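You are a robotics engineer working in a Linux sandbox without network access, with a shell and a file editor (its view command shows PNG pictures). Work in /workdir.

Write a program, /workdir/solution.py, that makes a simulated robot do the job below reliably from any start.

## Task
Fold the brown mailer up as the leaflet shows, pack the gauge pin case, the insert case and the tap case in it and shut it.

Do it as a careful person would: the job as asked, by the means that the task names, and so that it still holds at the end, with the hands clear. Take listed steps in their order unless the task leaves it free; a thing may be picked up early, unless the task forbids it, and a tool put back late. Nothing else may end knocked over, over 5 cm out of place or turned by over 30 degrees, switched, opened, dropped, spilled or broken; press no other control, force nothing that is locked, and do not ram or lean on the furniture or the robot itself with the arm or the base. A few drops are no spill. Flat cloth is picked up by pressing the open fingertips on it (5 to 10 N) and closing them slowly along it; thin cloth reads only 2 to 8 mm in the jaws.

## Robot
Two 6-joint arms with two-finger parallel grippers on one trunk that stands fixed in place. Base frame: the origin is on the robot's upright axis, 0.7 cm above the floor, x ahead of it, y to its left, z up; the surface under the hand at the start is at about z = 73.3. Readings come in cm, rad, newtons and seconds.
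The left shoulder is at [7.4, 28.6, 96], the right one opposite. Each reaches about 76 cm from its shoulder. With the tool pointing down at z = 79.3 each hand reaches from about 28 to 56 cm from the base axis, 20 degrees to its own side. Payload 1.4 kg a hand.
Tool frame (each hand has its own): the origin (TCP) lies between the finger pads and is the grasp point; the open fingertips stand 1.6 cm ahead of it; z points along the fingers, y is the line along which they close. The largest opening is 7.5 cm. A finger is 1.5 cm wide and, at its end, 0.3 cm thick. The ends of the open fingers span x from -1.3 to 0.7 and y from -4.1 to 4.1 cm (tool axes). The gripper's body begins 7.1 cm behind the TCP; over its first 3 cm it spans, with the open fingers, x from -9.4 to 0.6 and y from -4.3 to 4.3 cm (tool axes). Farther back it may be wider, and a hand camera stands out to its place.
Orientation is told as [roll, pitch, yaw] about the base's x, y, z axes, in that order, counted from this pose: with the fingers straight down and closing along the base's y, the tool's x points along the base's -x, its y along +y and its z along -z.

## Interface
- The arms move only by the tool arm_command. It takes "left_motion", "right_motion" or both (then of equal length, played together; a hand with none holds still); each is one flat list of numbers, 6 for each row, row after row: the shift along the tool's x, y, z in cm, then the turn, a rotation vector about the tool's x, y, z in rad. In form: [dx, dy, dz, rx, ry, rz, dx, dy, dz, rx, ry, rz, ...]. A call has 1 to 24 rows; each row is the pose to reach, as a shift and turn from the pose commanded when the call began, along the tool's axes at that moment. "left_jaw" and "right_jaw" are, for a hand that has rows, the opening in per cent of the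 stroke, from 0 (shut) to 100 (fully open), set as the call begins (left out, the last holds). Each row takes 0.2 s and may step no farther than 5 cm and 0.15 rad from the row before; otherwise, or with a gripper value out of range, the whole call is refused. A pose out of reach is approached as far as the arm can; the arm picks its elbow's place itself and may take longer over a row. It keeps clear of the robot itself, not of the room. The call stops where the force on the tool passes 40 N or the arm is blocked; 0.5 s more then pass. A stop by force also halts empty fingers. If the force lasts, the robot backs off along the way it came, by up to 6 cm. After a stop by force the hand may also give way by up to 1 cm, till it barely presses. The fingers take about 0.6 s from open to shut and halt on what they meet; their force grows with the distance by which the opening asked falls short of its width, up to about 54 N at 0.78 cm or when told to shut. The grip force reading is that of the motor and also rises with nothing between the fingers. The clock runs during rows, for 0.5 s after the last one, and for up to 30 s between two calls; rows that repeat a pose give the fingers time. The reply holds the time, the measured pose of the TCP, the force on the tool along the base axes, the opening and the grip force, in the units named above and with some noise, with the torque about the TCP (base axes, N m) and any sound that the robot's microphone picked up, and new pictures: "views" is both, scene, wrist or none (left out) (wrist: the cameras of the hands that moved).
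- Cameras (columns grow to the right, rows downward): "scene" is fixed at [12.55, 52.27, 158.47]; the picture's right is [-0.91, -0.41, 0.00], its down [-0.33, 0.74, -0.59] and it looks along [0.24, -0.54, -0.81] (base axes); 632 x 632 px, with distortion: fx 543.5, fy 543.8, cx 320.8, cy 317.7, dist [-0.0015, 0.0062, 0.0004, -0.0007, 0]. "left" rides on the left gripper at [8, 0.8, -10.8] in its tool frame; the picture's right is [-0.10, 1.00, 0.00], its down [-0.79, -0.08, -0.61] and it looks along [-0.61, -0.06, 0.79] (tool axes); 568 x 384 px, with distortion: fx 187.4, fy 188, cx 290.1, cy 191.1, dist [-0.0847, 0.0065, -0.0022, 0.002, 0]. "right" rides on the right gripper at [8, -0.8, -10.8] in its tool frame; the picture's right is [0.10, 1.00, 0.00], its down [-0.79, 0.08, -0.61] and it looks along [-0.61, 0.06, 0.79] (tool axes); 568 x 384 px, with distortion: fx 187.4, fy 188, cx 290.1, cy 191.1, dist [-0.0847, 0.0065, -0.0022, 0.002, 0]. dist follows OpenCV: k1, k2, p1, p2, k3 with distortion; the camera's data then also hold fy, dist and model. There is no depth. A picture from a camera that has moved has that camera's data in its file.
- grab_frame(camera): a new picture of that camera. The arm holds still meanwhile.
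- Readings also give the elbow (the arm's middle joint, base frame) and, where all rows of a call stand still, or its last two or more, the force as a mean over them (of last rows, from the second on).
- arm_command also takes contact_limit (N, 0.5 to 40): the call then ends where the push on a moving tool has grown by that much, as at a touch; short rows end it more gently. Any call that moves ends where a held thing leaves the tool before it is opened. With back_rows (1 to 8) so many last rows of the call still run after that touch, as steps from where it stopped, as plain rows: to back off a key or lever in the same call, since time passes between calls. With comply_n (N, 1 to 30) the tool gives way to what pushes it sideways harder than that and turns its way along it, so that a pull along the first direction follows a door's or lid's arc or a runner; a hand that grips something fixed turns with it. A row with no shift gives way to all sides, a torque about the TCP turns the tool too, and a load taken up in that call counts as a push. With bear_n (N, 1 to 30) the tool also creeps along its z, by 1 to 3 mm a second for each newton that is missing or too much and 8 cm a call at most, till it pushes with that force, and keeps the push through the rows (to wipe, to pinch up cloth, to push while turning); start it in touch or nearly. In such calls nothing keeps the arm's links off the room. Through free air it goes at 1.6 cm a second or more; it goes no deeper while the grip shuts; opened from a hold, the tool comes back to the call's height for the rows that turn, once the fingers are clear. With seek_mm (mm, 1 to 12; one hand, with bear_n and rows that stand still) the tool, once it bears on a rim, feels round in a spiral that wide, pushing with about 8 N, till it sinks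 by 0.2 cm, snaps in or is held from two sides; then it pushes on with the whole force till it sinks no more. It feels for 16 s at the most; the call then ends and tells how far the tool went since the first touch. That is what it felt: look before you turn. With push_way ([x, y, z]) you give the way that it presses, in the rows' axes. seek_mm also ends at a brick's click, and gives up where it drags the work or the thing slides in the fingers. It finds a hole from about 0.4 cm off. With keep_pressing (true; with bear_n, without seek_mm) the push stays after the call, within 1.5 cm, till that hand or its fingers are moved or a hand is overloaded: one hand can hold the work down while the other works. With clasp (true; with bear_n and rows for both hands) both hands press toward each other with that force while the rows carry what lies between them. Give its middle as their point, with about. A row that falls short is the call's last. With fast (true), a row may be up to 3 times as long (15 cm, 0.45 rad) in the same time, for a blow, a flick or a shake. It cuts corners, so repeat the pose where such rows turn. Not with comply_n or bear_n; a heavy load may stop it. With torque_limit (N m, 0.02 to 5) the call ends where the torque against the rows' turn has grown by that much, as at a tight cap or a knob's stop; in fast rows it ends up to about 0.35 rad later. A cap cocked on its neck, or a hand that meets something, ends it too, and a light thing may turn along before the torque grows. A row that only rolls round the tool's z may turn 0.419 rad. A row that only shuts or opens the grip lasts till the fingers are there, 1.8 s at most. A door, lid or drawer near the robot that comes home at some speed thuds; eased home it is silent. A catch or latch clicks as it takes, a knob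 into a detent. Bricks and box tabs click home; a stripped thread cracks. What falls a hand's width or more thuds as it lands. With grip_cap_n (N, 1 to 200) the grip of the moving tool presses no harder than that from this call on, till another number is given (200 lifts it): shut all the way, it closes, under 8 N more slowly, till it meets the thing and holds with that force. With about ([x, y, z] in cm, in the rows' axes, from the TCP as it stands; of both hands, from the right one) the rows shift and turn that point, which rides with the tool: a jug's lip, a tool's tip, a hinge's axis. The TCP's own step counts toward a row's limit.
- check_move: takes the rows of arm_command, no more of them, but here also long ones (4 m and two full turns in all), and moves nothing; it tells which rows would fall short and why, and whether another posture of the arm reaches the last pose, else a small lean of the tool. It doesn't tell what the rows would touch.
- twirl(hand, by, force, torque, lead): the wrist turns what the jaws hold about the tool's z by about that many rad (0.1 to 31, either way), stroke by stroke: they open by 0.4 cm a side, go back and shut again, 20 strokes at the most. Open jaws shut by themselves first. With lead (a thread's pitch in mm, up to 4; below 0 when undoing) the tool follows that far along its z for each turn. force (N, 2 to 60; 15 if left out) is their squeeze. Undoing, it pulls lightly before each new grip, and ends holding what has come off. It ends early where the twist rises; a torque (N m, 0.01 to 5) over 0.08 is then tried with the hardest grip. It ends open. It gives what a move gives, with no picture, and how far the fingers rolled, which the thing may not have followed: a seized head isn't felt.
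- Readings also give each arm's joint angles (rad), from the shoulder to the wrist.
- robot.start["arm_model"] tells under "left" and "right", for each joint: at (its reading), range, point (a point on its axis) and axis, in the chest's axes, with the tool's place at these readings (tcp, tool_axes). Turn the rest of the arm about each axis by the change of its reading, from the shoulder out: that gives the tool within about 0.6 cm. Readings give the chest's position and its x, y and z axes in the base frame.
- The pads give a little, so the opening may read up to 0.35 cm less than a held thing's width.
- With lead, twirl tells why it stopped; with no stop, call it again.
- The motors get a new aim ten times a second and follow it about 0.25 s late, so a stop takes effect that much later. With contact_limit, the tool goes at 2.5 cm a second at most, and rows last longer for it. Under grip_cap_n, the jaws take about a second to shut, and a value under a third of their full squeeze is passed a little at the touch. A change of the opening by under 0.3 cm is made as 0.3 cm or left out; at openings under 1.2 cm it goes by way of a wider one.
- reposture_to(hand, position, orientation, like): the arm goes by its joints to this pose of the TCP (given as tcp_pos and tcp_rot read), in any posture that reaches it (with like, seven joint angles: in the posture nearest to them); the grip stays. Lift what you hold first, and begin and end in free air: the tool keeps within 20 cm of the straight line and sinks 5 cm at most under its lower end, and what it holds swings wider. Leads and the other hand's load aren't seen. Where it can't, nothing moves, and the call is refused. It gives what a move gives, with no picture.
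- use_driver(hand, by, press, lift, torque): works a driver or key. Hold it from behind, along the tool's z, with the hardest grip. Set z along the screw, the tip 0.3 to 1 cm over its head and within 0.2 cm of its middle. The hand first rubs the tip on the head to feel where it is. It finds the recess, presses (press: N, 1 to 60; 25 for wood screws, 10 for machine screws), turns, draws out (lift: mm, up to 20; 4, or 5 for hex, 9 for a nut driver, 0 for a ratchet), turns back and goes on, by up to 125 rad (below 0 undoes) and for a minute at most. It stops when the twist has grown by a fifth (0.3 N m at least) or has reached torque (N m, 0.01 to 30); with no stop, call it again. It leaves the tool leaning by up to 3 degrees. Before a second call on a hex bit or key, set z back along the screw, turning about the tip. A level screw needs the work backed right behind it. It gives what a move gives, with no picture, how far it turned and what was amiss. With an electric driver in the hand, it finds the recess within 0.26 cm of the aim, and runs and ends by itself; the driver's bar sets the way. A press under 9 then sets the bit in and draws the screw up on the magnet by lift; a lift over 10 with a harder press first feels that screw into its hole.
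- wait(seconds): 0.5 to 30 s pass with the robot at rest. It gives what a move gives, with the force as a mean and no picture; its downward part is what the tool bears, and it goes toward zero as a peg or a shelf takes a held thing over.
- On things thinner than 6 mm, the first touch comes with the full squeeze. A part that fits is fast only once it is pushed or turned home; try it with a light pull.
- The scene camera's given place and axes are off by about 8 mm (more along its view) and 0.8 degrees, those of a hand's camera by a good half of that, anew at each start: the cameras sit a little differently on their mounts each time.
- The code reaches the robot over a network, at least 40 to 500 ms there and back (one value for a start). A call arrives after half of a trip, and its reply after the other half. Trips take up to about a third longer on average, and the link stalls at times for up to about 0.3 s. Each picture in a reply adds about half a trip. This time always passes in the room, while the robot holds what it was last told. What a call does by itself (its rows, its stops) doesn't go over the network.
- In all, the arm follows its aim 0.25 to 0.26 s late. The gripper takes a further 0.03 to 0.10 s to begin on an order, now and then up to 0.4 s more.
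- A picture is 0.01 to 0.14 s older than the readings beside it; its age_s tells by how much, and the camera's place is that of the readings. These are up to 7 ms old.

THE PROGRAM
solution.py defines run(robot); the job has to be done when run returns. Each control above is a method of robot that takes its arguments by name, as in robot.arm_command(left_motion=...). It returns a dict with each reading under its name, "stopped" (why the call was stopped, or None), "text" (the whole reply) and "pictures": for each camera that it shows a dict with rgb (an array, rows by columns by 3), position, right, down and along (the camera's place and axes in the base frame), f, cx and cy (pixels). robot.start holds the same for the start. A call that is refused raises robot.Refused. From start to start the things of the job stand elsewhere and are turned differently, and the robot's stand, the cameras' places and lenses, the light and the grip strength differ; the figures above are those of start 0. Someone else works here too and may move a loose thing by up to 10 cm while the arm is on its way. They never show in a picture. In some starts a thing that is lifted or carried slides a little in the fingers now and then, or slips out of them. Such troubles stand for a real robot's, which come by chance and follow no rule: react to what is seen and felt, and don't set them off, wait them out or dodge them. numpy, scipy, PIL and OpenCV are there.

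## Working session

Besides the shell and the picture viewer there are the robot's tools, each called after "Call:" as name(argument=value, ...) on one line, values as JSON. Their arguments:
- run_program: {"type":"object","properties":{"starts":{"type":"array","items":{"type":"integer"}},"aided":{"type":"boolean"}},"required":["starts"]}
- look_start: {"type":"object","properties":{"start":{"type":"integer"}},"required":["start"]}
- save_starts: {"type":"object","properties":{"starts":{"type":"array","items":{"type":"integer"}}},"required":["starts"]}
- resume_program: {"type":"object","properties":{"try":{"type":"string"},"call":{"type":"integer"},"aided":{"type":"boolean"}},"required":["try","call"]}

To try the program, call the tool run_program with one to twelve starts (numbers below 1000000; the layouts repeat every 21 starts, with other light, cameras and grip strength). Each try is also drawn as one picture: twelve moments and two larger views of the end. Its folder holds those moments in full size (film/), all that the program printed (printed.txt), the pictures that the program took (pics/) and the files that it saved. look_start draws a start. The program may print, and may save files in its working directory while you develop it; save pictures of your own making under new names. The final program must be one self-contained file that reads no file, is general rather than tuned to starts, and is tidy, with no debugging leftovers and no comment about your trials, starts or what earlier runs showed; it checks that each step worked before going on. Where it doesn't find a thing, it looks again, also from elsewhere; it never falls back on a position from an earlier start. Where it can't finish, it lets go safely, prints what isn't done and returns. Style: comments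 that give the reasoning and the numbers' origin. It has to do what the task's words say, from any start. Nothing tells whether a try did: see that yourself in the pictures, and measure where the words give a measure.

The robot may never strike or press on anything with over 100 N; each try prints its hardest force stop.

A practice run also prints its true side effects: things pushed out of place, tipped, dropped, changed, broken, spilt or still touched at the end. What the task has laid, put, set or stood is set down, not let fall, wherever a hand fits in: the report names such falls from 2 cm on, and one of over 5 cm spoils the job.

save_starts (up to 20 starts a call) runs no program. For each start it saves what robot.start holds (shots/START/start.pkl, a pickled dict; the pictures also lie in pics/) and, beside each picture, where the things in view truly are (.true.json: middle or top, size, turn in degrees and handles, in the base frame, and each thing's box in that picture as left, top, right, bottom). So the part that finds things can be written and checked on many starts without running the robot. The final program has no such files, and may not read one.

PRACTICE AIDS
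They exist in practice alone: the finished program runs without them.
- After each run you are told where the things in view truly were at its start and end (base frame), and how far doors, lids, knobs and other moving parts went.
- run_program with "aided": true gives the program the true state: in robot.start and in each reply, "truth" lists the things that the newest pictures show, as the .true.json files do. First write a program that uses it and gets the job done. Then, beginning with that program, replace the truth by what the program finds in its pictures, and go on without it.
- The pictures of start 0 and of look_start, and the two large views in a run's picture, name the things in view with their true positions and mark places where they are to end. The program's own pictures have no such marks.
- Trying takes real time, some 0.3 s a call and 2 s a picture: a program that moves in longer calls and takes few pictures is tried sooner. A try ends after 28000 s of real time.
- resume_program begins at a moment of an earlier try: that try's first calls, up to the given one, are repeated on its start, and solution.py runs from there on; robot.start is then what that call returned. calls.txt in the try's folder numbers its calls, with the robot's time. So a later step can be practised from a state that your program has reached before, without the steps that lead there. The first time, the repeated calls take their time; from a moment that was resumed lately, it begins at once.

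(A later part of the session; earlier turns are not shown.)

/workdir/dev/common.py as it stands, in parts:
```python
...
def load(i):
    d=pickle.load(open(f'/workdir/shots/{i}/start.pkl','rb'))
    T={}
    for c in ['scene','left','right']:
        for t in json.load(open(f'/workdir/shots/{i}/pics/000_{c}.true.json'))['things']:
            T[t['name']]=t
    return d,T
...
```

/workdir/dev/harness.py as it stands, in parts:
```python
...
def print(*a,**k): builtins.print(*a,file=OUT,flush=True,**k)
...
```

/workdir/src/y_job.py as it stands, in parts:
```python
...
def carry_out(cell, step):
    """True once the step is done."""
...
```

Call:
run_program(starts=[0,5,7,11], aided=true)

```text
start 0: the program ran to its end; ended at 1225 s after 844 calls; force stops 0; side effects: none; picture: runs/049_start0/film.png
truly, at the start (base frame, cm): brown mailer middle [37.2, -4.1, 73.5], turned -42.0 degrees; gauge pin case middle [28.9, -28.2, 74.2], turned 29.0 degrees; brown mailer inside top [37.4, -3.8, 73.6], turned -42.0 degrees; insert case middle [36.2, 35.1, 74.1], turned 78.0 degrees; tap case middle [51.4, -39.7, 74.1], turned 176.0 degrees; brown mailer left outer wall middle [27.6, 4.3, 73.5], turned to -0.0 degrees (shut 90.0, open 0.0); brown mailer left wall top middle [25.2, 6.5, 73.5], turned to 0.0 degrees (shut 90.0, open 0.0); brown mailer left inner wall middle [22.8, 8.6, 73.5], turned to 0.0 degrees (shut 90.0, open 0.0); brown mailer left front ear middle [22.9, -2.4, 73.5], turned to -0.0 degrees (shut 90.0, open 0.0); brown mailer left back ear middle [33.7, 9.9, 73.5], turned to 0.0 degrees (shut 90.0, open 0.0); brown mailer right front ear middle [40.6, -18.1, 73.5], turned to -0.0 degrees (shut 90.0, open 0.0); brown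 mailer front wall middle [31.7, -10.3, 73.5], turned to 0.0 degrees (shut 90.0, open 0.0); brown mailer back wall middle [42.7, 2.1, 73.5], turned to -0.0 degrees (shut 90.0, open 0.0); brown mailer left lid wing middle [40.0, 15.4, 73.5], turned to 0.0 degrees (shut 90.0, open 0.0); brown mailer right outer wall middle [46.7, -12.6, 73.5], turned to -0.0 degrees (shut 90.0, open 0.0); brown mailer right wall top middle [49.1, -14.7, 73.5], turned to 0.0 degrees (shut 90.0, open 0.0)
truly, at the end (base frame, cm): brown mailer middle [42.4, -8.8, 73.5], turned -95.0 degrees; gauge pin case middle [39.5, -43.5, 74.2], turned -23.0 degrees; brown mailer inside top [42.8, -8.9, 73.6], turned -95.0 degrees; insert case middle [36.2, 35.1, 74.1], turned 78.0 degrees; tap case middle [51.4, -39.7, 74.1], turned 176.0 degrees; brown mailer right lid wing middle [47.0, -20.1, 84.6], turned to 0.3 degrees (shut 90.0, open 0.0); brown mailer right wall top middle [41.6, -18.3, 79.3], turned to 85.3 degrees (shut 90.0, open 0.0); brown mailer right outer wall middle [41.6, -18.6, 76.4], turned to 89.5 degrees (shut 90.0, open 0.0); brown mailer right inner wall middle [41.6, -17.9, 76.5], turned to 93.9 degrees (shut 90.0, open 0.0); brown mailer left lid wing middle [49.0, 1.5, 84.6], turned to -3.4 degrees (shut 90.0, open 0.0); brown mailer left wall top middle [43.3, 0.7, 79.3], turned to 80.2 degrees (shut 90.0, open 0.0); brown mailer left outer wall middle [43.3, 1.0, 76.4], turned to 89.6 degrees (shut 90.0, open 0.0); brown mailer tuck flap middle [48.1, -9.3, 92.3], turned to 0.0 degrees (shut 90.0, open 0.0); brown mailer lid middle [48.0, -9.3, 84.5], turned to -0.4 degrees (shut 90.0, open 0.0); brown mailer front wall middle [37.0, -8.4, 76.3], turned to 89.4 degrees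 (shut 90.0, open 0.0); brown mailer back wall middle [47.8, -9.3, 76.4], turned to 89.4 degrees (shut 90.0, open 0.0)
truly, parts that move: brown mailer left outer wall turns from 90 (shut) to 0 (open) degrees: -0 at the start, -0 to 90.5 on the way, 89.6 at the end; brown mailer left wall top turns from 90 (shut) to 0 (open) degrees: 0 at the start, -0.1 to 81.5 on the way, 80.2 at the end; brown mailer left inner wall turns from 90 (shut) to 0 (open) degrees: 0 at the start, 0 to 107.4 on the way, 99 at the end; brown mailer left front ear turns from 90 (shut) to 0 (open) degrees: -0 at the start, -43.7 to 144.6 on the way, 89.5 at the end; brown mailer left back ear turns from 90 (shut) to 0 (open) degrees: 0 at the start, -26.4 to 151 on the way, 89.5 at the end; brown mailer right front ear turns from 90 (shut) to 0 (open) degrees: -0 at the start, -43.7 to 144.5 on the way, 89.5 at the end; brown mailer front wall turns from 90 (shut) to 0 (open) degrees: 0 at the start, 0 to 152.2 on the way, 89.4 at the end; brown mailer back wall turns from 90 (shut) to 0 (open) degrees: -0 at the start, -0 to 147.7 on the way, 89.4 at the end

start 5: the program ran to its end; ended at 1425 s after 998 calls; force stops 1, the hardest at 56 N; side effects: none; picture: runs/049_start5/film.png
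truly, at the start (base frame, cm): brown mailer middle [47.5, 2.4, 73.4], turned -146.0 degrees; gauge pin case middle [48.7, -32.6, 74.1], turned 121.0 degrees; brown mailer inside top [47.7, 2.1, 73.6], turned -146.0 degrees; insert case middle [50.2, 22.6, 74.1], turned 164.0 degrees; tap case middle [43.9, -23.4, 74.1], turned 12.0 degrees; brown mailer right front ear middle [33.1, 2.5, 73.4], turned to -0.0 degrees (shut 90.0, open 0.0); brown mailer right wall top middle [34.3, -6.6, 73.4], turned to 0.0 degrees (shut 90.0, open 0.0); brown mailer right outer wall middle [37.0, -4.8, 73.4], turned to -0.0 degrees (shut 90.0, open 0.0); brown mailer right inner wall middle [31.7, -8.4, 73.4], turned to 0.0 degrees (shut 90.0, open 0.0); brown mailer front wall middle [42.8, 9.3, 73.4], turned to 0.0 degrees (shut 90.0, open 0.0); brown mailer right back ear middle [42.4, -11.0, 73.4], turned to 0.0 degrees (shut 90.0, open 0.0); brown mailer left front ear middle [52.7, 15.9, 73.4], turned to -0.0 degrees (shut 90.0, open 0.0); brown mailer back wall middle [52.2, -4.4, 73.4], turned to -0.0 degrees (shut 90.0, open 0.0); brown mailer left outer wall middle [58.0, 9.7, 73.4], turned to -0.0 degrees (shut 90.0, open 0.0); brown mailer right lid wing middle [47.9, -17.3, 73.4], turned to 0.0 degrees (shut 90.0, open 0.0); brown mailer left wall top middle [60.7, 11.5, 73.4], turned to 0.0 degrees (shut 90.0, open 0.0)
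truly, at the end (base frame, cm): brown mailer middle [41.7, 18.8, 73.4], turned -113.0 degrees; gauge pin case middle [40.8, 13.8, 74.4], turned 157.0 degrees; brown mailer inside top [42.1, 18.6, 73.6], turned -113.0 degrees; insert case middle [45.3, 19.6, 74.4], turned 68.0 degrees; tap case middle [41.1, 21.9, 74.4], turned 67.0 degrees; brown mailer tuck flap middle [47.1, 16.4, 92.3], turned to -0.0 degrees (shut 90.0, open 0.0); brown mailer lid middle [46.9, 16.5, 84.5], turned to -1.5 degrees (shut 90.0, open 0.0); brown mailer right lid wing middle [42.8, 6.5, 84.5], turned to -4.4 degrees (shut 90.0, open 0.0); brown mailer right wall top middle [38.0, 10.0, 79.3], turned to 84.5 degrees (shut 90.0, open 0.0); brown mailer front wall middle [36.7, 20.9, 76.3], turned to 89.1 degrees (shut 90.0, open 0.0); brown mailer left lid wing middle [51.2, 26.5, 84.5], turned to 0.0 degrees (shut 90.0, open 0.0); brown mailer left wall top middle [45.5, 27.5, 79.3], turned to 77.7 degrees (shut 90.0, open 0.0); brown mailer right inner wall middle [38.1, 10.4, 76.5], turned to 94.7 degrees (shut 90.0, open 0.0); brown mailer right outer wall middle [37.8, 9.7, 76.4], turned to 89.5 degrees (shut 90.0, open 0.0); brown mailer back wall middle [46.7, 16.6, 76.4], turned to 89.6 degrees (shut 90.0, open 0.0); brown mailer left inner wall middle [45.4, 27.1, 76.5], turned to 101.4 degrees (shut 90.0, open 0.0)
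truly, parts that move: brown mailer right front ear turns from 90 (shut) to 0 (open) degrees: -0 at the start, -42.8 to 154.5 on the way, 89.5 at the end; brown mailer right wall top turns from 90 (shut) to 0 (open) degrees: 0 at the start, 0 to 99.3 on the way, 84.5 at the end; brown mailer right outer wall turns from 90 (shut) to 0 (open) degrees: -0 at the start, -0 to 90.5 on the way, 89.5 at the end; brown mailer right inner wall turns from 90 (shut) to 0 (open) degrees: 0 at the start, 0 to 97.5 on the way, 94.7 at the end; brown mailer front wall turns from 90 (shut) to 0 (open) degrees: 0 at the start, 0 to 151.9 on the way, 89.1 at the end; brown mailer right back ear turns from 90 (shut) to 0 (open) degrees: 0 at the start, -26.3 to 148.9 on the way, 89.5 at the end; brown mailer left front ear turns from 90 (shut) to 0 (open) degrees: -0 at the start, -42.8 to 138.2 on the way, 89.5 at the end; brown mailer back wall turns from 90 (shut) to 0 (open) degrees: -0 at the start, -0 to 147.7 on the way, 89.6 at the end

start 7: the program ran to its end; ended at 216 s after 122 calls; force stops 0; side effects: none; picture: runs/049_start7/film.png
truly, at the start (base frame, cm): brown mailer middle [40.5, 16.7, 73.9], turned -151.0 degrees; gauge pin case middle [25.6, -16.3, 74.6], turned -16.0 degrees; brown mailer inside top [40.7, 16.3, 74.1], turned -151.0 degrees; insert case middle [31.9, 38.1, 74.6], turned 30.0 degrees; tap case middle [46.2, -20.6, 74.6], turned 15.0 degrees; brown mailer right back ear middle [34.0, 3.8, 73.9], turned to 0.0 degrees (shut 90.0, open 0.0); brown mailer right lid wing middle [38.9, -3.0, 73.9], turned to 0.0 degrees (shut 90.0, open 0.0); brown mailer right inner wall middle [23.7, 7.5, 73.9], turned to 0.0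 degrees (shut 90.0, open 0.0); brown mailer right wall top middle [26.5, 9.0, 73.9], turned to 0.0 degrees (shut 90.0, open 0.0); brown mailer front wall middle [36.5, 24.0, 73.9], turned to 0.0 degrees (shut 90.0, open 0.0); brown mailer right outer wall middle [29.3, 10.6, 73.9], turned to -0.0 degrees (shut 90.0, open 0.0); brown mailer right front ear middle [26.2, 18.2, 73.9], turned to -0.0 degrees (shut 90.0, open 0.0); brown mailer lid middle [48.4, 2.3, 73.9], turned to -0.0 degrees (shut 90.0, open 0.0); brown mailer left front ear middle [47.0, 29.6, 73.9], turned to -0.0 degrees (shut 90.0, open 0.0); brown mailer back wall middle [44.5, 9.4, 73.9], turned to -0.0 degrees (shut 90.0, open 0.0); brown mailer tuck flap middle [52.1, -4.5, 73.9], turned to -0.0 degrees (shut 90.0, open 0.0)
truly, at the end (base frame, cm): brown mailer middle [39.9, 18.7, 73.9], turned -170.0 degrees; gauge pin case middle [25.6, -16.3, 74.6], turned -16.0 degrees; brown mailer inside top [40.0, 18.3, 74.1], turned -170.0 degrees; insert case middle [31.9, 38.1, 74.6], turned 30.0 degrees; tap case middle [46.2, -20.6, 74.6], turned 15.0 degrees; brown mailer front wall middle [39.0, 24.1, 76.8], turned to 88.2 degrees (shut 90.0, open 0.0); brown mailer right front ear middle [27.3, 23.1, 76.7], turned to -22.6 degrees (shut 90.0, open 0.0); brown mailer right outer wall middle [27.3, 16.6, 74.0], turned to 0.6 degrees (shut 90.0, open 0.0); brown mailer back wall middle [41.3, 10.5, 73.9], turned to -0.0 degrees (shut 90.0, open 0.0); brown mailer right wall top middle [24.2, 16.1, 74.0], turned to 0.0 degrees (shut 90.0, open 0.0); brown mailer left front ear middle [50.4, 27.0, 76.7], turned to -22.6 degrees (shut 90.0, open 0.0); brown mailer right back ear middle [29.6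, 8.7, 73.9], turned to 0.1 degrees (shut 90.0, open 0.0); brown mailer right inner wall middle [21.0, 15.5, 74.0], turned to -0.0 degrees (shut 90.0, open 0.0); brown mailer tuck flap middle [43.9, -5.2, 73.9], turned to 0.0 degrees (shut 90.0, open 0.0); brown mailer left outer wall middle [52.5, 20.8, 74.0], turned to 0.7 degrees (shut 90.0, open 0.0); brown mailer lid middle [42.6, 2.5, 73.9], turned to 0.0 degrees (shut 90.0, open 0.0)
truly, parts that move: brown mailer right back ear turns from 90 (shut) to 0 (open) degrees: 0 at the start, 0 to 0.1 on the way, 0.1 at the end; brown mailer right lid wing turns from 90 (shut) to 0 (open) degrees: 0 at the start, 0 to 0 on the way, 0 at the end; brown mailer right inner wall turns from 90 (shut) to 0 (open) degrees: 0 at the start, 0 to 0 on the way, -0 at the end; brown mailer right wall top turns from 90 (shut) to 0 (open) degrees: 0 at the start, 0 to 0 on the way, 0 at the end; brown mailer front wall turns from 90 (shut) to 0 (open) degrees: 0 at the start, 0 to 152 on the way, 88.2 at the end; brown mailer right outer wall turns from 90 (shut) to 0 (open) degrees: -0 at the start, -0 to 0.6 on the way, 0.6 at the end; brown mailer right front ear turns from 90 (shut) to 0 (open) degrees: -0 at the start, -43 to -0 on the way, -22.6 at the end; brown mailer lid turns from 90 (shut) to 0 (open) degrees: -0 at the start, -0 to -0 on the way, 0 at the end

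start 11: the program ran to its end; ended at 1911 s after 1190 calls; force stops 1, the hardest at 40 N; side effects: none; picture: runs/049_start11/film.png
truly, at the start (base frame, cm): brown mailer middle [47.9, 13.7, 74.2], turned 150.0 degrees; gauge pin case middle [54.1, -28.3, 74.9], turned -70.0 degrees; brown mailer inside top [47.7, 13.3, 74.3], turned 150.0 degrees; insert case middle [52.8, 32.0, 74.8], turned -22.0 degrees; tap case middle [68.4, -26.4, 74.8], turned -64.0 degrees; brown mailer right outer wall middle [36.9, 20.1, 74.2], turned to -0.0 degrees (shut 90.0, open 0.0); brown mailer right wall top middle [34.1, 21.7, 74.2], turned to 0.0 degrees (shut 90.0, open 0.0); brown mailer tuck flap middle [35.7, -7.2, 74.2], turned to -0.0 degrees (shut 90.0, open 0.0); brown mailer right back ear middle [33.6, 12.6, 74.2], turned to 0.0 degrees (shut 90.0, open 0.0); brown mailer right inner wall middle [31.4, 23.3, 74.2], turned to 0.0 degrees (shut 90.0, open 0.0); brown mailer right front ear middle [41.8, 26.7, 74.2], turned to -0.0 degrees (shut 90.0, open 0.0); brown mailer lid middle [39.6, -0.5, 74.2], turned to -0.0 degrees (shut 90.0, open 0.0); brown mailer right lid wing middle [30.2, 4.9, 74.2], turned to 0.0 degrees (shut 90.0, open 0.0); brown mailer back wall middle [43.7, 6.5, 74.2], turned to -0.0 degrees (shut 90.0, open 0.0); brown mailer front wall middle [52.1, 20.8, 74.2], turned to 0.0 degrees (shut 90.0, open 0.0); brown mailer left lid wing middle [48.9, -6.1, 74.2], turned to 0.0 degrees (shut 90.0, open 0.0)
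truly, at the end (base frame, cm): brown mailer right wall top middle [39.9, -11.3, 80.0], turned to 88.1 degrees (shut 90.0, open 0.0); brown mailer right lid wing middle [40.7, -11.1, 77.6], turned to 88.9 degrees (shut 90.0, open 0.0); brown mailer right outer wall middle [39.6, -11.5, 77.1], turned to 89.5 degrees (shut 90.0, open 0.0); brown mailer lid middle [48.7, -7.8, 79.7], turned to 91.5 degrees (shut 90.0, open 0.0); brown mailer back wall middle [50.8, -12.6, 77.1], turned to 91.0 degrees (shut 90.0, open 0.0); brown mailer front wall middle [46.6, -2.7, 77.0], turned to 89.4 degrees (shut 90.0, open 0.0); brown mailer left wall top middle [57.5, -4.1, 80.1], turned to 77.2 degrees (shut 90.0, open 0.0); brown mailer left inner wall middle [57.2, -4.2, 77.3], turned to 101.9 degrees (shut 90.0, open 0.0); brown mailer left outer wall middle [57.8, -3.9, 77.1], turned to 89.7 degrees (shut 90.0, open 0.0)
truly, parts that move: brown mailer right outer wall turns from 90 (shut) to 0 (open) degrees: -0 at the start, -0 to 90.4 on the way, 89.5 at the end; brown mailer right wall top turns from 90 (shut) to 0 (open) degrees: 0 at the start, -0.1 to 99.3 on the way, 88.1 at the end; brown mailer tuck flap turns from 90 (shut) to 0 (open) degrees: -0 at the start, -13.7 to 112 on the way, 88 at the end; brown mailer right back ear turns from 90 (shut) to 0 (open) degrees: 0 at the start, -27.1 to 141.7 on the way, 89.5 at the end; brown mailer right inner wall turns from 90 (shut) to 0 (open) degrees: 0 at the start, -0.1 to 93.8 on the way, 91.1 at the end; brown mailer right front ear turns from 90 (shut) to 0 (open) degrees: -0 at the start, -49.3 to 155.9 on the way, 89.5 at the end; brown mailer lid turns from 90 (shut) to 0 (open) degrees: -0 at the start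, -30.9 to 91.5 on the way, 91.5 at the end; brown mailer right lid wing turns from 90 (shut) to 0 (open) degrees: 0 at the start, -19.9 to 156.1 on the way, 88.9 at the end
```

```bash
cd /workdir/dev; cat > s.sh <<'E'
# s.sh run : one line per mark / trouble
for d in ../runs/$(printf %03d $1)_start${2:-*}; do echo "#### $d"; awk '/^== MARK/{w=$4;for(i=5;i<=NF-4;i++)w=w" "$i; gsub(/fold the |lock the |the | case| pin/,"",w); printf "%s:%s | ",$3,w; next} /^  (drag|carry|fetch)/{printf "%s ",$1;next} /^  !!/{printf "\n%s\n",substr($0,1,150);next} /^TROUBLE/{sub(/TROUBLE [0-9]+ ..carry_out., /,"");gsub(/\x27/,"");print " <" $0;next} /^[A-Za-z]/{printf "\n   %s",substr($0,1,150)} /^  File/{print}' $d/out.txt | grep -v '^$' | uniq -c | sed 's/^ *1 //'; done
E
sh s.sh 49
```

```text
#### ../runs/049_start0
21:survey | 43:front wall | drag drag 95:front wall | carry 171:back wall | carry 232:left front ear | 274:left back ear | 
   fold the right front ear: the right hand has missed the gauge pin case <fold_ear, arrange, make_room, pick_up]
348:right front ear | 399:right back ear | 
  !! 453 None heard: click, click
464:left side wall | 
  !! 519 stopped in row 4 (right hand): the held thing left the tool; the commanded pose is now the measured one
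531:right side wall | 
  !! 585 None heard: click, click
596:right side wall | 636:pack gauge | 669:pack gauge | 698:pack gauge | 728:pack gauge | 755:pack gauge | 782:pack gauge | 813:pack gauge | 844:pack gauge | 
   GAVE UP pack the gauge pin case844:end | 
#### ../runs/049_start11
21:survey | 40:front wall | 61:front wall | 
  !! 72 stopped in row 9 (left hand): the force on the tool passed its limit at 40 N (the readings are from after the stop); the commanded pose is now
   fold the front wall: the left hand was stopped <raise_front_wall, pry, follow]
100:front wall | 126:front wall | carry 209:back wall | carry 298:left front ear | carry 370:left back ear | 411:right front ear | 446:right front ear | 
  !! 465 None right hand out of reach, approached as far as the arm can: row 13 (row 13: the arm can't take that pose from this posture; short by 0.8 
   fold the right back ear: the right hand was stopped on its way <fold_ear, hem, approach, travel]
520:right back ear | 
  !! 575 None heard: click, click
586:left side wall | 
  !! 631 None heard: click, click
642:right side wall | 680:pack gauge | 716:pack gauge | 753:pack gauge | fetch 763:pack gauge | 
   pack the gauge pin case: the gauge pin case is not where it was <pack, pick_up]
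   pack the gauge pin case: the mailer is not where it was <pack, approach]
835:pack gauge | 868:pack gauge | 902:pack insert | fetch 910:pack tap | carry 966:pack tap | carry 1013:left lid wing | carry 1061:right lid wing | carry 1128:tuck flap | carry 1190:shut lid | 
   DONE1190:end | 
#### ../runs/049_start5
21:survey | 81:front wall | 109:front wall | 165:back wall | carry 226:left front ear | 273:left front ear | 318:left front ear | carry 385:left back ear | 428:right front ear | 476:right back ear | 
  !! 517 stopped in row 4 (left hand): the held thing left the tool; the commanded pose is now the measured one
545:left side wall | 
  !! 595 None heard: click, click
606:left side wall | 
  !! 651 None heard: click, click
662:right side wall | 703:pack gauge | 742:pack gauge | 779:pack gauge | 818:pack gauge | 854:pack gauge | carry 900:pack insert | carry 953:pack tap | fetch 962:pack tap | 
  !! 973 stopped in row 1 (left hand): the force on the tool passed its limit at 56 N (the readings are from after the stop); the commanded pose is no
  !! 974 None the left forearm leant on something, up to 4 N
   pack the tap case: the left hand has missed the tap case <pack, arrange, carry, make_room, pick_up]
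carry 
   pack the tap case: the mailer is not where it was <pack, arrange, carry, approach]
fetch 
   pack the tap case: the tap case is out of reach <pack, fetch]
fetch 
   pack the tap case: the tap case is out of reach <pack, fetch]
fetch 
   pack the tap case: the tap case is out of reach <pack, fetch]
fetch 
   pack the tap case: the tap case is out of reach <pack, fetch]
   GAVE UP pack the tap case998:end | 
#### ../runs/049_start7
21:survey | drag 56:front wall | 73:front wall | 99:front wall | 
      8    fold the back wall: the mailer cannot be brought within reach <raise_back_wall, arrange]
   GAVE UP fold the back wall122:end | 
```

```bash
cd /workdir/dev; cat > r.sh <<'E'
# r.sh run_start from to : log lines between two marks
d=$(echo $1 | awk -F_ '{printf "../runs/%03d_start%s",$1,$2}')
awk -v a=$2 -v b=$3 'BEGIN{on=(a==0)} /^== MARK/{ if($3>=b){print;exit}; if($3>=a)on=1} on' $d/out.txt | sed -E "s/Grasp\(panel='front wall', /G(/; s/'//g; s/ +/ /g; s/\. / /g; s/\.\]/]/g; s/\[ /[/g" | cut -c1-${4:-200}
E
sh r.sh 49_0 596 698 110; sh r.sh 49_5 662 998 110
```

```text
== MARK 596 lock the right side wall t 881.6 cpu 33
 pack {name: gauge pin case, slant: 33, side: right, yaw: -90}
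 pick gauge pin case right {slant: 33, flip: 3.141592653589793, tilt: 0, room: 2.6}
 cs 602 gauge 0.68 [34 -45.2] 152 | [36.5, -44.0, 74.2] 153.0 0
 609 r gripped 15.9 at [36 -4.7 0.3] err [-0.1 0 -0.1] [-0 0 0] F [1 -0 3] T [-5 2 -3] w 4.38
 slid 11.448693013542405
 631 r down at [35.8 -0.9 1 ] err [0.5 0.8 0.7] [1 -1 -0] F [-1 -0 6] T [-20 -8 -8] w 4.35
 cs 636 gauge 0.64 [38.6 -45.6] 155 | [40.2, -44.1, 74.2] 156.0 0
== MARK 636 pack the gauge pin case t 941.5 cpu 34
 pack {name: gauge pin case, slant: 33, side: right, yaw: -90}
 pick gauge pin case right {slant: 33, flip: 3.141592653589793, tilt: 0, room: 2.6}
 cs 638 gauge 0.68 [37.8 -45.3] 155 | [40.2, -44.1, 74.2] 156.0 0
 645 r gripped 16.8 at [35.6 -1 0.4] err [0.2 0 0 ] [-0 -1 -0] F [1 -1 4] T [-3 10 0] w 4.38
 slid 6.660712440208563
 664 r down at [35.5 -1.7 0.5] err [0.1 0.1 0.1] [-0 -0 -0] F [0 -1 3] T [-9 -3 -3] w 4.38
 cs 669 gauge 0.65 [37.4 -45.1] 155 | [39.3, -43.7, 74.2] 156.0 0
== MARK 669 pack the gauge pin case t 985.0 cpu 35
 pack {name: gauge pin case, slant: 33, side: right, yaw: -90}
 pick gauge pin case right {slant: 33, flip: 3.141592653589793, tilt: 0, room: 2.6}
 cs 671 gauge 0.69 [37 -44.9] 155 | [39.3, -43.7, 74.2] 156.0 0
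 676 r gripped 16.5 at [35.3 -1.9 0.3] err [0.1 -0.1 -0.1] [0 0 -0] F [-2 -0 3] T [-8 -8 -4] w 4.38
 slid 7.188609044141896
 693 r down at [35.7 -1.1 1 ] err [0.3 0.7 0.6] [2 -1 0] F [-1 -0 5] T [0 -1 -8] w 4.35
 cs 698 gauge 0.65 [38.4 -45.5] 156 | [40.1, -44.0, 74.2] 157.0 0
== MARK 698 pack the gauge pin case t 1025.0 cpu 36
== MARK 662 lock the right side wall t 973.1 cpu 29
 pack {name: gauge pin case, slant: 33, side: right, yaw: -90}
 pick gauge pin case right {slant: 33, flip: 3.141592653589793, tilt: 0, room: 2.6}
 cs 668 gauge 0.64 [48.4 -33.2] 121 | [48.7, -32.6, 74.1] 121.0 0
 675 r gripped 16.1 at [35.1 1.1 0.5] err [-0 -0.1 0 ] [-0 -0 0] F [0 0 3] T [-3 8 3] w 4.39
 slid 9.966697570610801
 698 r down at [39.7 4.4 0.6] err [0.5 -0.2 0.1] [-1 -1 -0] F [-0 1 2] T [-14 -1 -3] w 4.39
 cs 703 gauge 0.64 [52.6 -37.6] 172 | [52.3, -36.4, 74.1] 172.0 0
== MARK 703 pack the gauge pin case t 1032.2 cpu 30
 pack {name: gauge pin case, slant: 33, side: right, yaw: -90}
 pick gauge pin case right {slant: 33, flip: 3.141592653589793, tilt: 0, room: 2.6}
 cs 707 gauge 0.67 [52 -37.5] 171 | [52.3, -36.4, 74.1] 172.0 0
 714 r gripped 17.0 at [39.9 4.9 0.6] err [0.2 0.3 0.1] [1 -1 -0] F [0 -0 3] T [-6 6 8] w 4.39
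 slid 5.5491019166404225
 737 r down at [39.3 4.4 0.7] err [0.3 -0.2 0.2] [-0 -1 -0] F [-0 -0 3] T [-6 1 -5] w 4.39
 cs 742 gauge 0.64 [52.1 -37.2] 171 | [51.8, -36.1, 74.1] 172.0 0
== MARK 742 pack the gauge pin case t 1082.2 cpu 31
 pack {name: gauge pin case, slant: 33, side: right, yaw: -90}
 pick gauge pin case right {slant: 33, flip: 3.141592653589793, tilt: 0, room: 2.6}
 cs 745 gauge 0.66 [51.6 -37.3] 172 | [51.8, -36.1, 74.1] 172.0 0
 752 r gripped 16.9 at [39.6 3.9 0.3] err [0.2 -0.3 -0.2] [-0 -0 -0] F [-1 0 4] T [-13 -7 -8] w 4.39
 slid 7.33784248457394
 774 r down at [38.9 4.1 0.4] err [-0.2 -0.6 -0.1] [-0 0 0] F [2 -1 4] T [-18 -6 -5] w 4.39
 cs 779 gauge 0.65 [52.1 -36.9] 171 | [51.9, -36.0, 74.1] 172.0 0
== MARK 779 pack the gauge pin case t 1131.4 cpu 32
 pack {name: gauge pin case, slant: 33, side: right, yaw: -90}
 pick gauge pin case right {slant: 33, flip: 3.141592653589793, tilt: 0, room: 2.6}
 cs 784 gauge 0.65 [52 -36.9] 172 | [51.9, -36.0, 74.1] 172.0 0
 790 r gripped 16.6 at [39 4.4 0.3] err [-0 -0.2 -0.2] [-0 0 0] F [1 -1 4] T [-8 -7 -3] w 4.39
 slid 5.498638647068063
 813 r down at [39 4.6 0.4] err [-0.1 0 -0.1] [-0 0 0] F [1 1 1] T [-10 -4 -1] w 4.39
 cs 818 gauge 0.62 [52.4 -37 ] 171 | [52.3, -36.0, 74.1] 172.0 0
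== MARK 818 pack the gauge pin case t 1182.1 cpu 33
 pack {name: gauge pin case, slant: 33, side: right, yaw: -90}
 pick gauge pin case right {slant: 33, flip: 3.141592653589793, tilt: 0, room: 2.6}
 cs 821 gauge 0.67 [51.8 -36.9] 171 | [52.3, -36.0, 74.1] 172.0 0
 828 r gripped 16.9 at [39.4 4.6 0.7] err [0.4 0.2 0.2] [0 -0 -1] F [-1 -1 3] T [-3 -4 4] w 4.39
 slid 3.2496102060436973
 849 r down at [4.8 0.6 1.4] err [-0.5 0.2 0.2] [0 0 0] F [-4 1 6] T [-12 15 -4] w 4.39
 cs 854 gauge 0.34 [46.2 -2.9] 2 | [46.3, -2.2, 74.4] 4.0 0 [4.9 0.2 0.1] [4.7 0.6 1 ]
== MARK 854 pack the gauge pin case t 1227.0 cpu 33
 carry left {slant: 75, along: -4, camera: -1} [46 0 -70.01] goal [46 0 -70.01]
 865 l carried at [-0.2 -6.2 3.3] err [0.1 0 -0 ] [0 -0 -1] F [-5 -5 1] T [1 -4 -12] w 0.25
 >> 871 carried 0.83 [45.9 -0.2 73.5] -71 | 45.6 0.5 73.4 -70.0 0 FW=90/90 BW=89/90 RFE=91/90? RBE=86/90? ROW=
 pack {name: insert case, slant: 25, side: left, yaw: 180}
 pick insert case left {slant: 25, flip: 3.141592653589793, tilt: 0, room: 2.6}
 cs 875 inser 0.71 [48.7 37.2] 10 | [48.6, 37.7, 74.1] 10.0 0
 882 l gripped 16.4 at [-34.5 15 0.4] err [-0.2 0.1 -0 ] [0 -0 0] F [1 0 2] T [-5 2 -2] w 3.97
 slid 1.719596528700343
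 895 l down at [-2.1 2 1.4] err [0.1 -0.1 0.3] [-0 -0 -0] F [-3 -4 2] T [-7 1 8] w 3.97
 cs 900 inser 0.70 [46.8 2.4] 108 | [46.6, 3.0, 74.4] 109.0 0 [-2.2 1.7 0.2] [-2 1.8 1 ]
== MARK 900 pack the insert case t 1290.2 cpu 35
 carry left {slant: 75, along: -4, camera: -1} [46 8 -110.01] goal [46 8 -110.01]
 914 l carried at [-14.7 0.9 3 ] err [-0.5 -0.2 -0.4] [-1 1 1] F [-4 -6 0] T [11 10 11] w 0.23
 >> 920 carried 0.81 [45.5 7.8 73.5] -109 | 45.2 8.4 73.4 -109.0 0 FW=90/90 BW=89/90 RFE=91/90 RBE=86/90? ROW=
 pack {name: tap case, slant: 38, side: right, yaw: 0}
 pick tap case right {slant: 38, flip: 3.141592653589793, tilt: 0, room: 2.6}
 cs 924 tap c 0.65 [39.8 -41.2] 162 | [40.3, -40.1, 74.1] 163.0 0
 931 r gripped 16.8 at [48.1 11 0.6] err [0 0.2 0.1] [1 0 -0] F [-0 0 3] T [-15 -1 -3] w 2.56
 slid 2.404111607546686
 948 r down at [-2.7 -1.9 1.2] err [-0.5 0 0.3] [-0 1 0] F [-4 2 5] T [11 -26 -12] w 2.56
 cs 953 tap c 0.69 [44.7 12.1] 70 | [43.8, 11.6, 74.4] 71.0 0 [-3.8 -2 0.1] [-2.5 -2.1 1 ]
== MARK 953 pack the tap case t 1361.5 cpu 38
 fetch tap case {side: left, veer: 0, lean: 30, camera: 1}
 cs 962 tap c 0.67 [43 21.6] 67 | [42.2, 22.2, 74.4] 67.0 0
== MARK 962 pack the tap case t 1383.4 cpu 38
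 pick tap case left {slant: 0, flip: 3.141592653589793, tilt: 0, room: 2.6}
 cs 966 tap c 0.74 [42.5 21.5] 66 | [42.2, 22.2, 74.4] 67.0 0
 !! 973 stopped in row 1 (left hand): the force on the tool passed its limit at 56 N (the readings are from af
 973 l gripped 0.1 at [-12.2 -8.2 1.7] err [0 0 0] [0 0 0] F [-2 3 3] T [10 5 -7] w 0.42
 !! 974 None the left forearm leant on something, up to 4 N
pack the tap case: the left hand has missed the tap case
TROUBLE 18 [carry_out, pack, arrange, carry, make_room, pick_up]
 >> 979 recovered 0.48 [43.3 15.8 73.5] -100 | 41.7 18.8 73.4 -113.0 0 FW=90/89 BW=89/90 RFE=91/90 RBE=86/90? 
 carry left {slant: 75, along: -4, camera: -1} [48 8 -50] goal [48 8 -50]
pack the tap case: the mailer is not where it was
TROUBLE 14 [carry_out, pack, arrange, carry, approach]
 >> 989 recovered 0.76 [42.3 18 73.5] -114 | 41.7 18.8 73.4 -113.0 0 FW=90/89 BW=89/90 RFE=91/90? RBE=86/90? R
 fetch tap case {side: left, veer: 0, lean: 45, camera: 1}
pack the tap case: the tap case is out of reach
TROUBLE 9 [carry_out, pack, fetch]
 >> 992 recovered 0.78 [42.2 18.1 73.5] -114 | 41.7 18.8 73.4 -113.0 0 FW=90/89 BW=89/90 RFE=91/90? RBE=86/90?
 fetch tap case {side: left, veer: 0, lean: 45, camera: 1}
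pack the tap case: the tap case is out of reach
TROUBLE 9 [carry_out, pack, fetch]
 >> 995 recovered 0.78 [42.2 18.1 73.5] -114 | 41.7 18.8 73.4 -113.0 0 FW=90/89 BW=89/90 RFE=91/90? RBE=86/90?
 fetch tap case {side: left, veer: 0, lean: 45, camera: 1}
pack the tap case: the tap case is out of reach
TROUBLE 9 [carry_out, pack, fetch]
 >> 998 recovered 0.78 [42.2 18.1 73.5] -114 | 41.7 18.8 73.4 -113.0 0 FW=90/89 BW=89/90 RFE=91/90? RBE=86/90?
 fetch tap case {side: left, veer: 0, lean: 45, camera: 1}
pack the tap case: the tap case is out of reach
TROUBLE 9 [carry_out, pack, fetch]
GAVE UP pack the tap case
== MARK 998 end t 1421.2 cpu 44
```

```bash
cd /workdir/dev; cat pics.py; python3 - <<'E'
import pickle
L=pickle.load(open('../runs/049_start5/log.pkl','rb'))
print([(e['n'],list(e['pictures'])[0][0]) for e in L[1:] if e['pictures'] and (662<e['n']<704 or 940<e['n']<975)])
E
```

```text
# usage: pics.py run[_start] cols scale n n n ...  (call numbers; suffix o = overlay of the state believed after that look)
exec(open('env.py').read())
r=sys.argv[1].split('_'); d=glob.glob(f'../runs/{int(r[0]):03d}_start'+(r[1] if r[1:] else '*'))[0]; L=pickle.load(open(d+'/log.pkl','rb')); ims=[]; k=float(sys.argv[3])
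for a in sys.argv[4:]:
    e=[e for e in L if e.get('n')==int(a)][0]
    for n,p in e['pictures'].items():
        im=cv2.imdecode(p['rgb'],1)[...,::-1]; im=(255*(im/255)**.8).astype('uint8')
        for u,s in zip(*e.get('edges',((),()))): cv2.circle(im,tuple(np.round(u).astype(int)),0 if n=='scene' else 1,(255,0,0) if s else (0,0,255),-1)
        if n=='scene':
            v=View(n,{**p,'rgb':im}); x=e['x'][Tracker.AT['place']]; u=v.project(vec(x[0],x[1],79)); h=v.f[0]/norm(v.p-vec(x[0],x[1],79))*21; z=192/h
            im=cv2.warpAffine(im,np.array([[z,0,284-z*u[0]],[0,z,192-z*u[1]]]),(568,384),flags=cv2.INTER_CUBIC)
        im=cv2.resize(im,None,fx=k,fy=k,interpolation=cv2.INTER_AREA); cv2.putText(im,a+n[0],(3,14),0,.5,(255,255,0)); ims.append(im)
sheet(ims,int(sys.argv[2]))
[(668, 'r'), (676, 'r'), (683, 'l'), (684, 'r'), (685, 's'), (694, 'r'), (701, 'l'), (702, 'r'), (703, 's'), (947, 'r'), (951, 'l'), (952, 'r'), (953, 's'), (959, 'l'), (962, 'l'), (966, 'l')]
```

```bash
cd /workdir/dev; python3 pics.py 49_5 2 1 676 694 947 952
```

```text
(no output)
```

View /workdir/tmp/a.png

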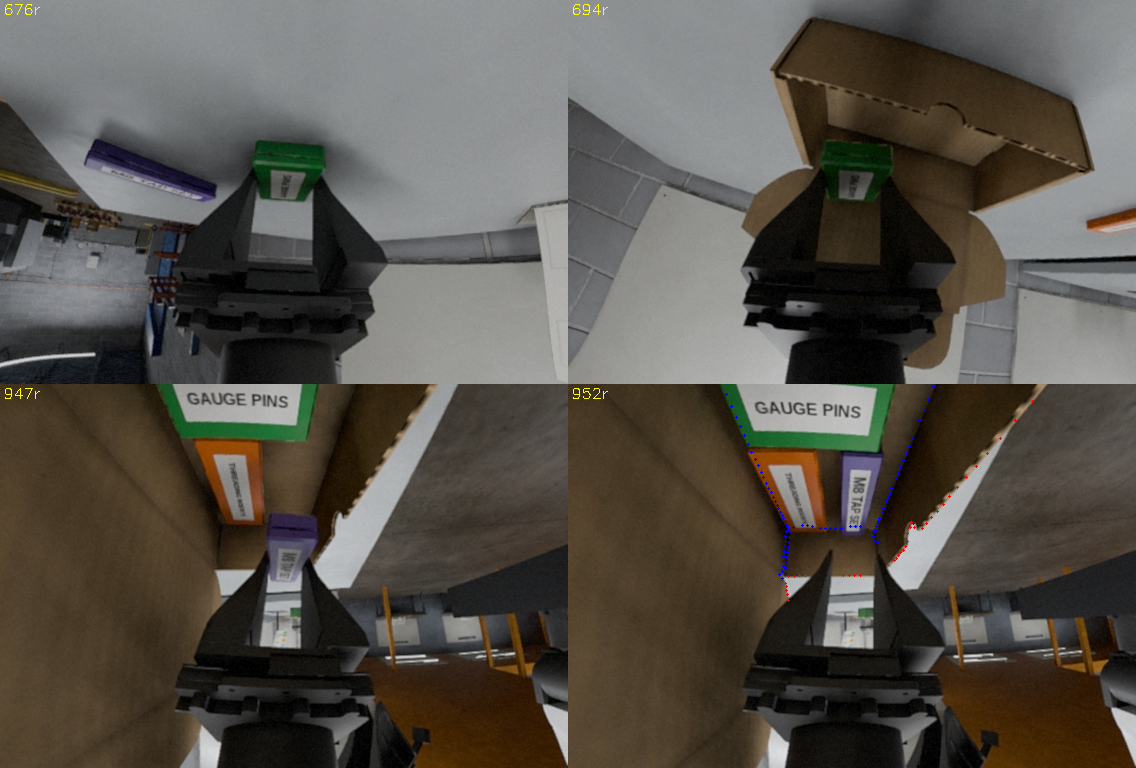

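```bash
cd /workdir/dev; sh r.sh 49_0 464 596 400 | sed -E 's/ (FW|BW|L..|RFE|RBE|LID|RLW)=[^ ]*//g; s/\[[0-9. -]*\] -?[0-9]+ \| [0-9. -]*//' | paste - - | cut -c1-210
```

```text
== MARK 464 lock the left side wall t 719.0 cpu 30	 side right {side: right, lean: 25, held: G(along=-5.0, slant=45, camera=-1)}
 499 r at [8.4 -0.7 9.6] err [-0.1 0.3 0.4] [2 1 -1] F [2 -4 1] T [3 2 6] w 0.0	 >> 500 grip 36.7 ROW=90/4 RWT=78/0 RIW=101/0
 501 r at [8.7 -2.3 2.5] err [0.9 -1.3 -0.7] [-1 -1 -1] F [1 -0 5] T [-12 1 10] w 4.53	 >> 502 grip 0.0 ROW=90/4 RWT=78/0 RIW=101/0
 503 r at [9.2 -2.1 2.2] err [0.7 -1.1 -0.6] [-1 -0 -0] F [-1 0 2] T [-3 -6 -8] w 3.06	 >> 504 grip 0.6 ROW=90/3 RWT=78/0 RIW=101/0
 505 r at [9.5 -1.5 3.3] err [0.3 -0.5 -0 ] [1 1 0] F [-2 5 -2] T [-4 -4 -6] w 1.56	 >> 506 grip 0.2 ROW=90/2 RWT=78/0 RIW=101/0
 507 r at [10.6 -1.8 2.7] err [1.1 -0.8 -0.5] [-1 -3 1] F [3 -3 5] T [-5 48 9] w 0.96	 >> 508 grip 14.1 ROW=90/1 RWT=78/0 RIW=101/0
 509 r at [9.3 -1.3 3.6] err [-0.2 -0.3 0.3] [1 2 -0] F [-4 4 -2] T [-3 -12 1] w 2.37	 >> 510 grip 0.8 ROW=90/1 RWT=78/0 RIW=101/0
 511 r at [9.1 -1.2 3.6] err [-0.1 -0.2 0.3] [1 2 -0] F [2 -3 -2] T [3 -2 3] w 1.56	 >> 512 grip 0.3 ROW=90/1 RWT=78/0 RIW=101/0
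 513 r at [11 -2.1 2.4] err [1.5 -1.1 -0.8] [-2 -3 0] F [6 -2 7] T [-18 114 13] w 1.17	 >> 514 grip 31.4 ROW=90/1 RWT=78/0 RIW=101/0
 515 r at [9.3 -1.3 3.7] err [-0.2 -0.3 0.4] [1 2 -0] F [-3 4 -2] T [-7 -9 3] w 2.37	 >> 516 grip 0.2 ROW=90/1 RWT=78/0 RIW=101/0
 517 r at [9.1 -1.2 3.7] err [-0.2 -0.2 0.4] [1 2 -0] F [1 -3 -2] T [1 1 2] w 1.56	 >> 518 grip 0.4 ROW=90/1 RWT=78/0 RIW=101/0
 !! 519 stopped in row 4 (right hand): the held thing left the tool; the commanded pose is now the measured one	 520 r at [11.3 -2.3 2.3] err [1.8 -1.3 -0.9] [-3 -3 -1] F [5 -2 11] T [-18 155 19] w 1.41
 >> 521 grip 37.8 ROW=90/1 RWT=78/0 RIW=101/0	 522 r at [9.7 -1.1 3.3] err [0.3 -0.1 0 ] [1 1 -1] F [-3 4 -2] T [-6 -11 -0] w 2.4
 >> 523 grip 0.2 ROW=90/1 RWT=78/0 RIW=101/0	 524 r at [9.2 -0.5 9 ] err [-0.2 0.5 0.5] [1 2 -1] F [0 -0 -3] T [6 -2 -0] w 3.0
 >> 525 grip 0.0 ROW=90/1 RWT=78/0 RIW=101/0	 >> 531 0.86 
== MARK 531 lock the right side wall t 805.0 cpu 31	 side right {side: right, lean: 25, held: G(along=-5.0, slant=45, camera=-1)}
 577 r at [9.5 -0.6 9.2] err [1 0.4 -0 ] [1 -1 -2] F [4 -4 1] T [6 -0 6] w 0.0	 >> 578 grip 40.6 ROW=90/90 RWT=78/7 RIW=101/6
 579 r at [7.9 -0.8 3.1] err [0.1 0.2 -0.1] [1 -0 -1] F [-0 0 4] T [-3 -1 2] w 4.5	 >> 580 grip 0.3 ROW=90/90 RWT=78/99 RIW=101/32
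 581 r at [8.5 -0.8 2.9] err [-0 0.2 0.1] [1 0 -1] F [-1 2 3] T [-4 -7 -6] w 3.03	 >> 582 grip 1.0 ROW=90/90 RWT=78/99 RIW=101/48
 583 r at [9.1 -0.9 3.1] err [-0.2 0.1 -0.2] [1 1 -1] F [-2 5 -5] T [6 27 -14] w 1.8	 >> 584 grip 17.5 ROW=90/90 RWT=78/85 RIW=101/79
 !! 585 None heard: click, click	 585 r at [9.8 -1.1 2.8] err [0.3 -0.1 -0.4] [-1 1 -1] F [5 -2 8] T [-30 141 3] w 1.38
 >> 586 grip 36.5 ROW=90/90 RWT=78/85 RIW=101/96	 587 r at [9.3 -1 3.4] err [-0.1 0 0.1] [0 1 -1] F [-3 4 -2] T [-2 -8 -4] w 2.4
 >> 588 grip 0.1 ROW=90/90 RWT=78/85 RIW=101/94	 589 r at [9.3 -0.7 8.7] err [-0.2 0.3 0.2] [1 1 -1] F [-1 -0 -4] T [8 -0 -5] w 3.0
 >> 590 grip 0.0 ROW=90/90 RWT=78/85 RIW=101/94	 >> 596 0.81 ROW=88/90 RWT=78/85 RIW=101/94
== MARK 596 lock the right side wall t 881.6 cpu 33	
```

```bash
cd /workdir/dev; sh r.sh 49_5 476 545 400 | sed -E 's/ (FW|BW|R..|LFE|LBE|LID|LLW)=[^ ]*//g; s/\[[0-9. -]*\] -?[0-9]+ \| [0-9. -]*//' | head -24 | paste - - | cut -c1-210;  sh r.sh 49_5 165 385 400 | sed -E 's/ (R..|LID|LLW)=[^ ]*//g' | cut -c1-170
```

```text
== MARK 476 fold the right back ear t 745.9 cpu 24	 side left {side: left, lean: 25, held: G(along=5.0, slant=45, camera=1)}
 513 l at [-9.3 -1.2 8.8] err [-0.8 -0.2 -0.5] [-1 2 1] F [-6 -6 2] T [1 -3 -11] w 0.0	 >> 514 grip 43.5 LOW=90/90 LWT=78/9 LIW=101/7
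 515 l at [-7.6 -1.2 2.3] err [0.2 -0.2 -0.9] [-0 -0 1] F [-0 1 3] T [-8 2 -3] w 4.52	 >> 516 grip 0.4 LOW=90/88 LWT=78/54 LIW=101/85
 !! 517 stopped in row 4 (left hand): the held thing left the tool; the commanded pose is now the measured one	 518 l at [-8.5 -1.1 2.3] err [0 -0.1 -0.5] [-0 -1 1] F [-2 -6 1] T [9 -6 13] w 2.94
 >> 519 grip 3.1 LOW=90/89 LWT=78/48 LIW=101/106	 520 l at [-9.2 -0.9 2.8] err [0 0.1 -0.5] [-0 -1 1] F [4 3 -4] T [-4 6 18] w 1.82
 >> 521 grip 19.7 LOW=90/90 LWT=78/49 LIW=101/116	 522 l at [-9.4 -1.2 2.3] err [0.1 -0.2 -0.9] [-2 -2 0] F [-6 -4 9] T [-11 -181 7] w 1.35
 >> 523 grip 35.1 LOW=90/90 LWT=78/58 LIW=101/122	 524 l at [-9.3 -0.9 3.1] err [0.1 0.1 -0.2] [-0 -1 1] F [4 5 1] T [-5 10 -2] w 2.43
 >> 525 grip 1.3 LOW=90/89 LWT=78/47 LIW=101/111	 526 l at [-9.3 -0.9 3 ] err [-0.1 0.1 -0.3] [-0 -1 1] F [-4 -4 -2] T [7 2 -4] w 1.46
 >> 527 grip 1.6 LOW=90/90 LWT=78/50 LIW=101/121	 528 l at [-9.5 -1.1 2.6] err [-0.1 -0.1 -0.6] [-2 -2 0] F [-6 -2 12] T [-11 -241 -8] w 1.54
 >> 529 grip 49.5 LOW=90/90 LWT=78/60 LIW=101/119	 530 l at [-9.4 -0.9 3 ] err [0 0.1 -0.3] [-0 -1 1] F [4 5 -0] T [-1 10 1] w 2.45
 >> 531 grip 1.4 LOW=90/89 LWT=78/48 LIW=101/111	 532 l at [-9.4 -1 3 ] err [-0.1 0 -0.3] [-0 -1 1] F [-5 -4 -1] T [8 2 -9] w 1.48
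 >> 533 grip 1.5 LOW=90/90 LWT=78/51 LIW=101/120	 534 l at [-9.6 -1.1 2.5] err [-0.1 -0.1 -0.6] [-2 -2 1] F [-8 -3 15] T [3 -300 -40] w 1.79
== MARK 165 fold the back wall t 281.8 cpu 9
 carry right {slant: 75, along: 4, camera: 1} [46 -0 -90.01] goal [46 0 -90.01]
 178 r carried at [9.8 0.9 3.6] err [-0.6 0.2 0.2] [-0 1 -2] F [-5 -1 -2] T [-0 -1 -8] w 0.25
 >> 184 carried 0.71 [46.8 -0.4 73.5] -91 | 46.5 0.3 73.4 -90.0 0 FW=81/80 BW=87/86 LFE=-21/-17 LBE=-13/-13?
 ear left {wall: front, side: left, camera: -1, roll: 0, held: G(along=5.0, slant=60, camera=1)}
 216 l over at [-8.9 -6 1.7] err [-1.7 -0.9 -1.1] [-3 4 2] F [-4 -1 -3] T [-11 6 16] w 5.34
 218 l squeezed at [-7.8 -5.5 2.3] err [-0.6 -0.9 -0.5] [-2 1 -0] F [-2 -6 3] T [-3 4 4] w 1.9
 >> 219 squeezed [46.6 -0.1 73.5] -91 | 47.9 -0.7 73.5 -93.0 0 FW=91/89 BW=86/84 LFE=-20/33 LBE=-13/-13
 >> 226 0.85 [48.2 -0.6 73.5] -92 | 48.0 0.0 73.4 -92.0 0 FW=87/88 BW=83/83? LFE=32/33 LBE=-13/-13
== MARK 226 fold the left front ear t 374.7 cpu 14
 ear left {wall: front, side: left, camera: 1, roll: 0, held: G(along=5.0, slant=60, camera=1)}
 263 l over at [-9.2 -4.1 2.6] err [-2 1.1 -0.2] [0 2 3] F [-10 1 8] T [22 136 37] w 5.28
 265 l squeezed at [-7.6 -4.2 2.9] err [-0.5 0.4 0.1] [1 1 1] F [-2 -5 4] T [7 33 7] w 1.98
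 >> 266 squeezed [48.3 -0.3 73.5] -92 | 48.0 -1.1 73.6 -94.0 1 FW=89/91 BW=83/82 LFE=32/115 LBE=-13/-13
 >> 273 0.90 [48.1 -1.1 73.5] -93 | 47.9 -0.4 73.4 -93.0 0 FW=90/91 BW=81/81 LFE=62/68 LBE=-13/-13
== MARK 273 fold the left front ear t 440.9 cpu 16
 ear left {wall: front, side: left, camera: 1, roll: 0, held: G(along=5.0, slant=60, camera=1)}
 308 l over at [-9.4 -3.9 2.4] err [-2.2 1.2 -0.4] [0 3 3] F [-9 -1 7] T [3 82 39] w 5.28
 310 l squeezed at [-7.4 -4.5 2.9] err [-0.2 0 0.1] [1 0 -0] F [0 -5 3] T [4 12 7] w 2.01
 >> 311 squeezed [48.4 -0.9 73.5] -93 | 48.1 -0.8 73.5 -93.0 0 FW=89/90 BW=81/81 LFE=63/138 LBE=-13/-13
 >> 318 0.91 [48.5 -1.1 73.5] -93 | 48.3 -0.4 73.4 -93.0 0 FW=89/90 BW=80/80 LFE=74/82 LBE=-13/-13
== MARK 318 fold the left front ear t 505.4 cpu 17
 carry left {slant: 75, along: -4, camera: -1} [46 0 -90.01] goal [46 0 -90.01]
 332 l carried at [-4.4 -7.6 3.6] err [0.3 0.6 0.3] [2 -0 0] F [3 7 0] T [-5 14 -11] w 0.25
 >> 338 carried 0.90 [46.9 -0.1 73.5] -89 | 46.5 0.6 73.4 -89.0 0 FW=89/86 BW=80/79 LFE=75/82 LBE=-13/-13
 ear left {wall: back, side: left, camera: 1, roll: 0, held: G(along=5.0, slant=60, camera=1)}
 375 l over at [-7.1 5.6 3.2] err [0 -0.1 -0.1] [-0 -0 -0] F [-2 -9 3] T [4 -8 -7] w 5.26
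 377 l squeezed at [-7.1 5.3 3.1] err [0.1 0.2 0 ] [0 0 0] F [-2 6 -0] T [-2 -6 -3] w 2.01
 >> 378 squeezed [46.7 0.1 73.5] -89 | 46.3 0.7 73.4 -89.0 0 FW=90/91 BW=79/80 LFE=76/82 LBE=-13/150
 >> 385 0.91 [46.6 0 73.5] -90 | 46.3 0.7 73.4 -89.0 0 FW=91/91 BW=76/76? LFE=76/82 LBE=91/90
== MARK 385 fold the left back ear t 609.3 cpu 22
```

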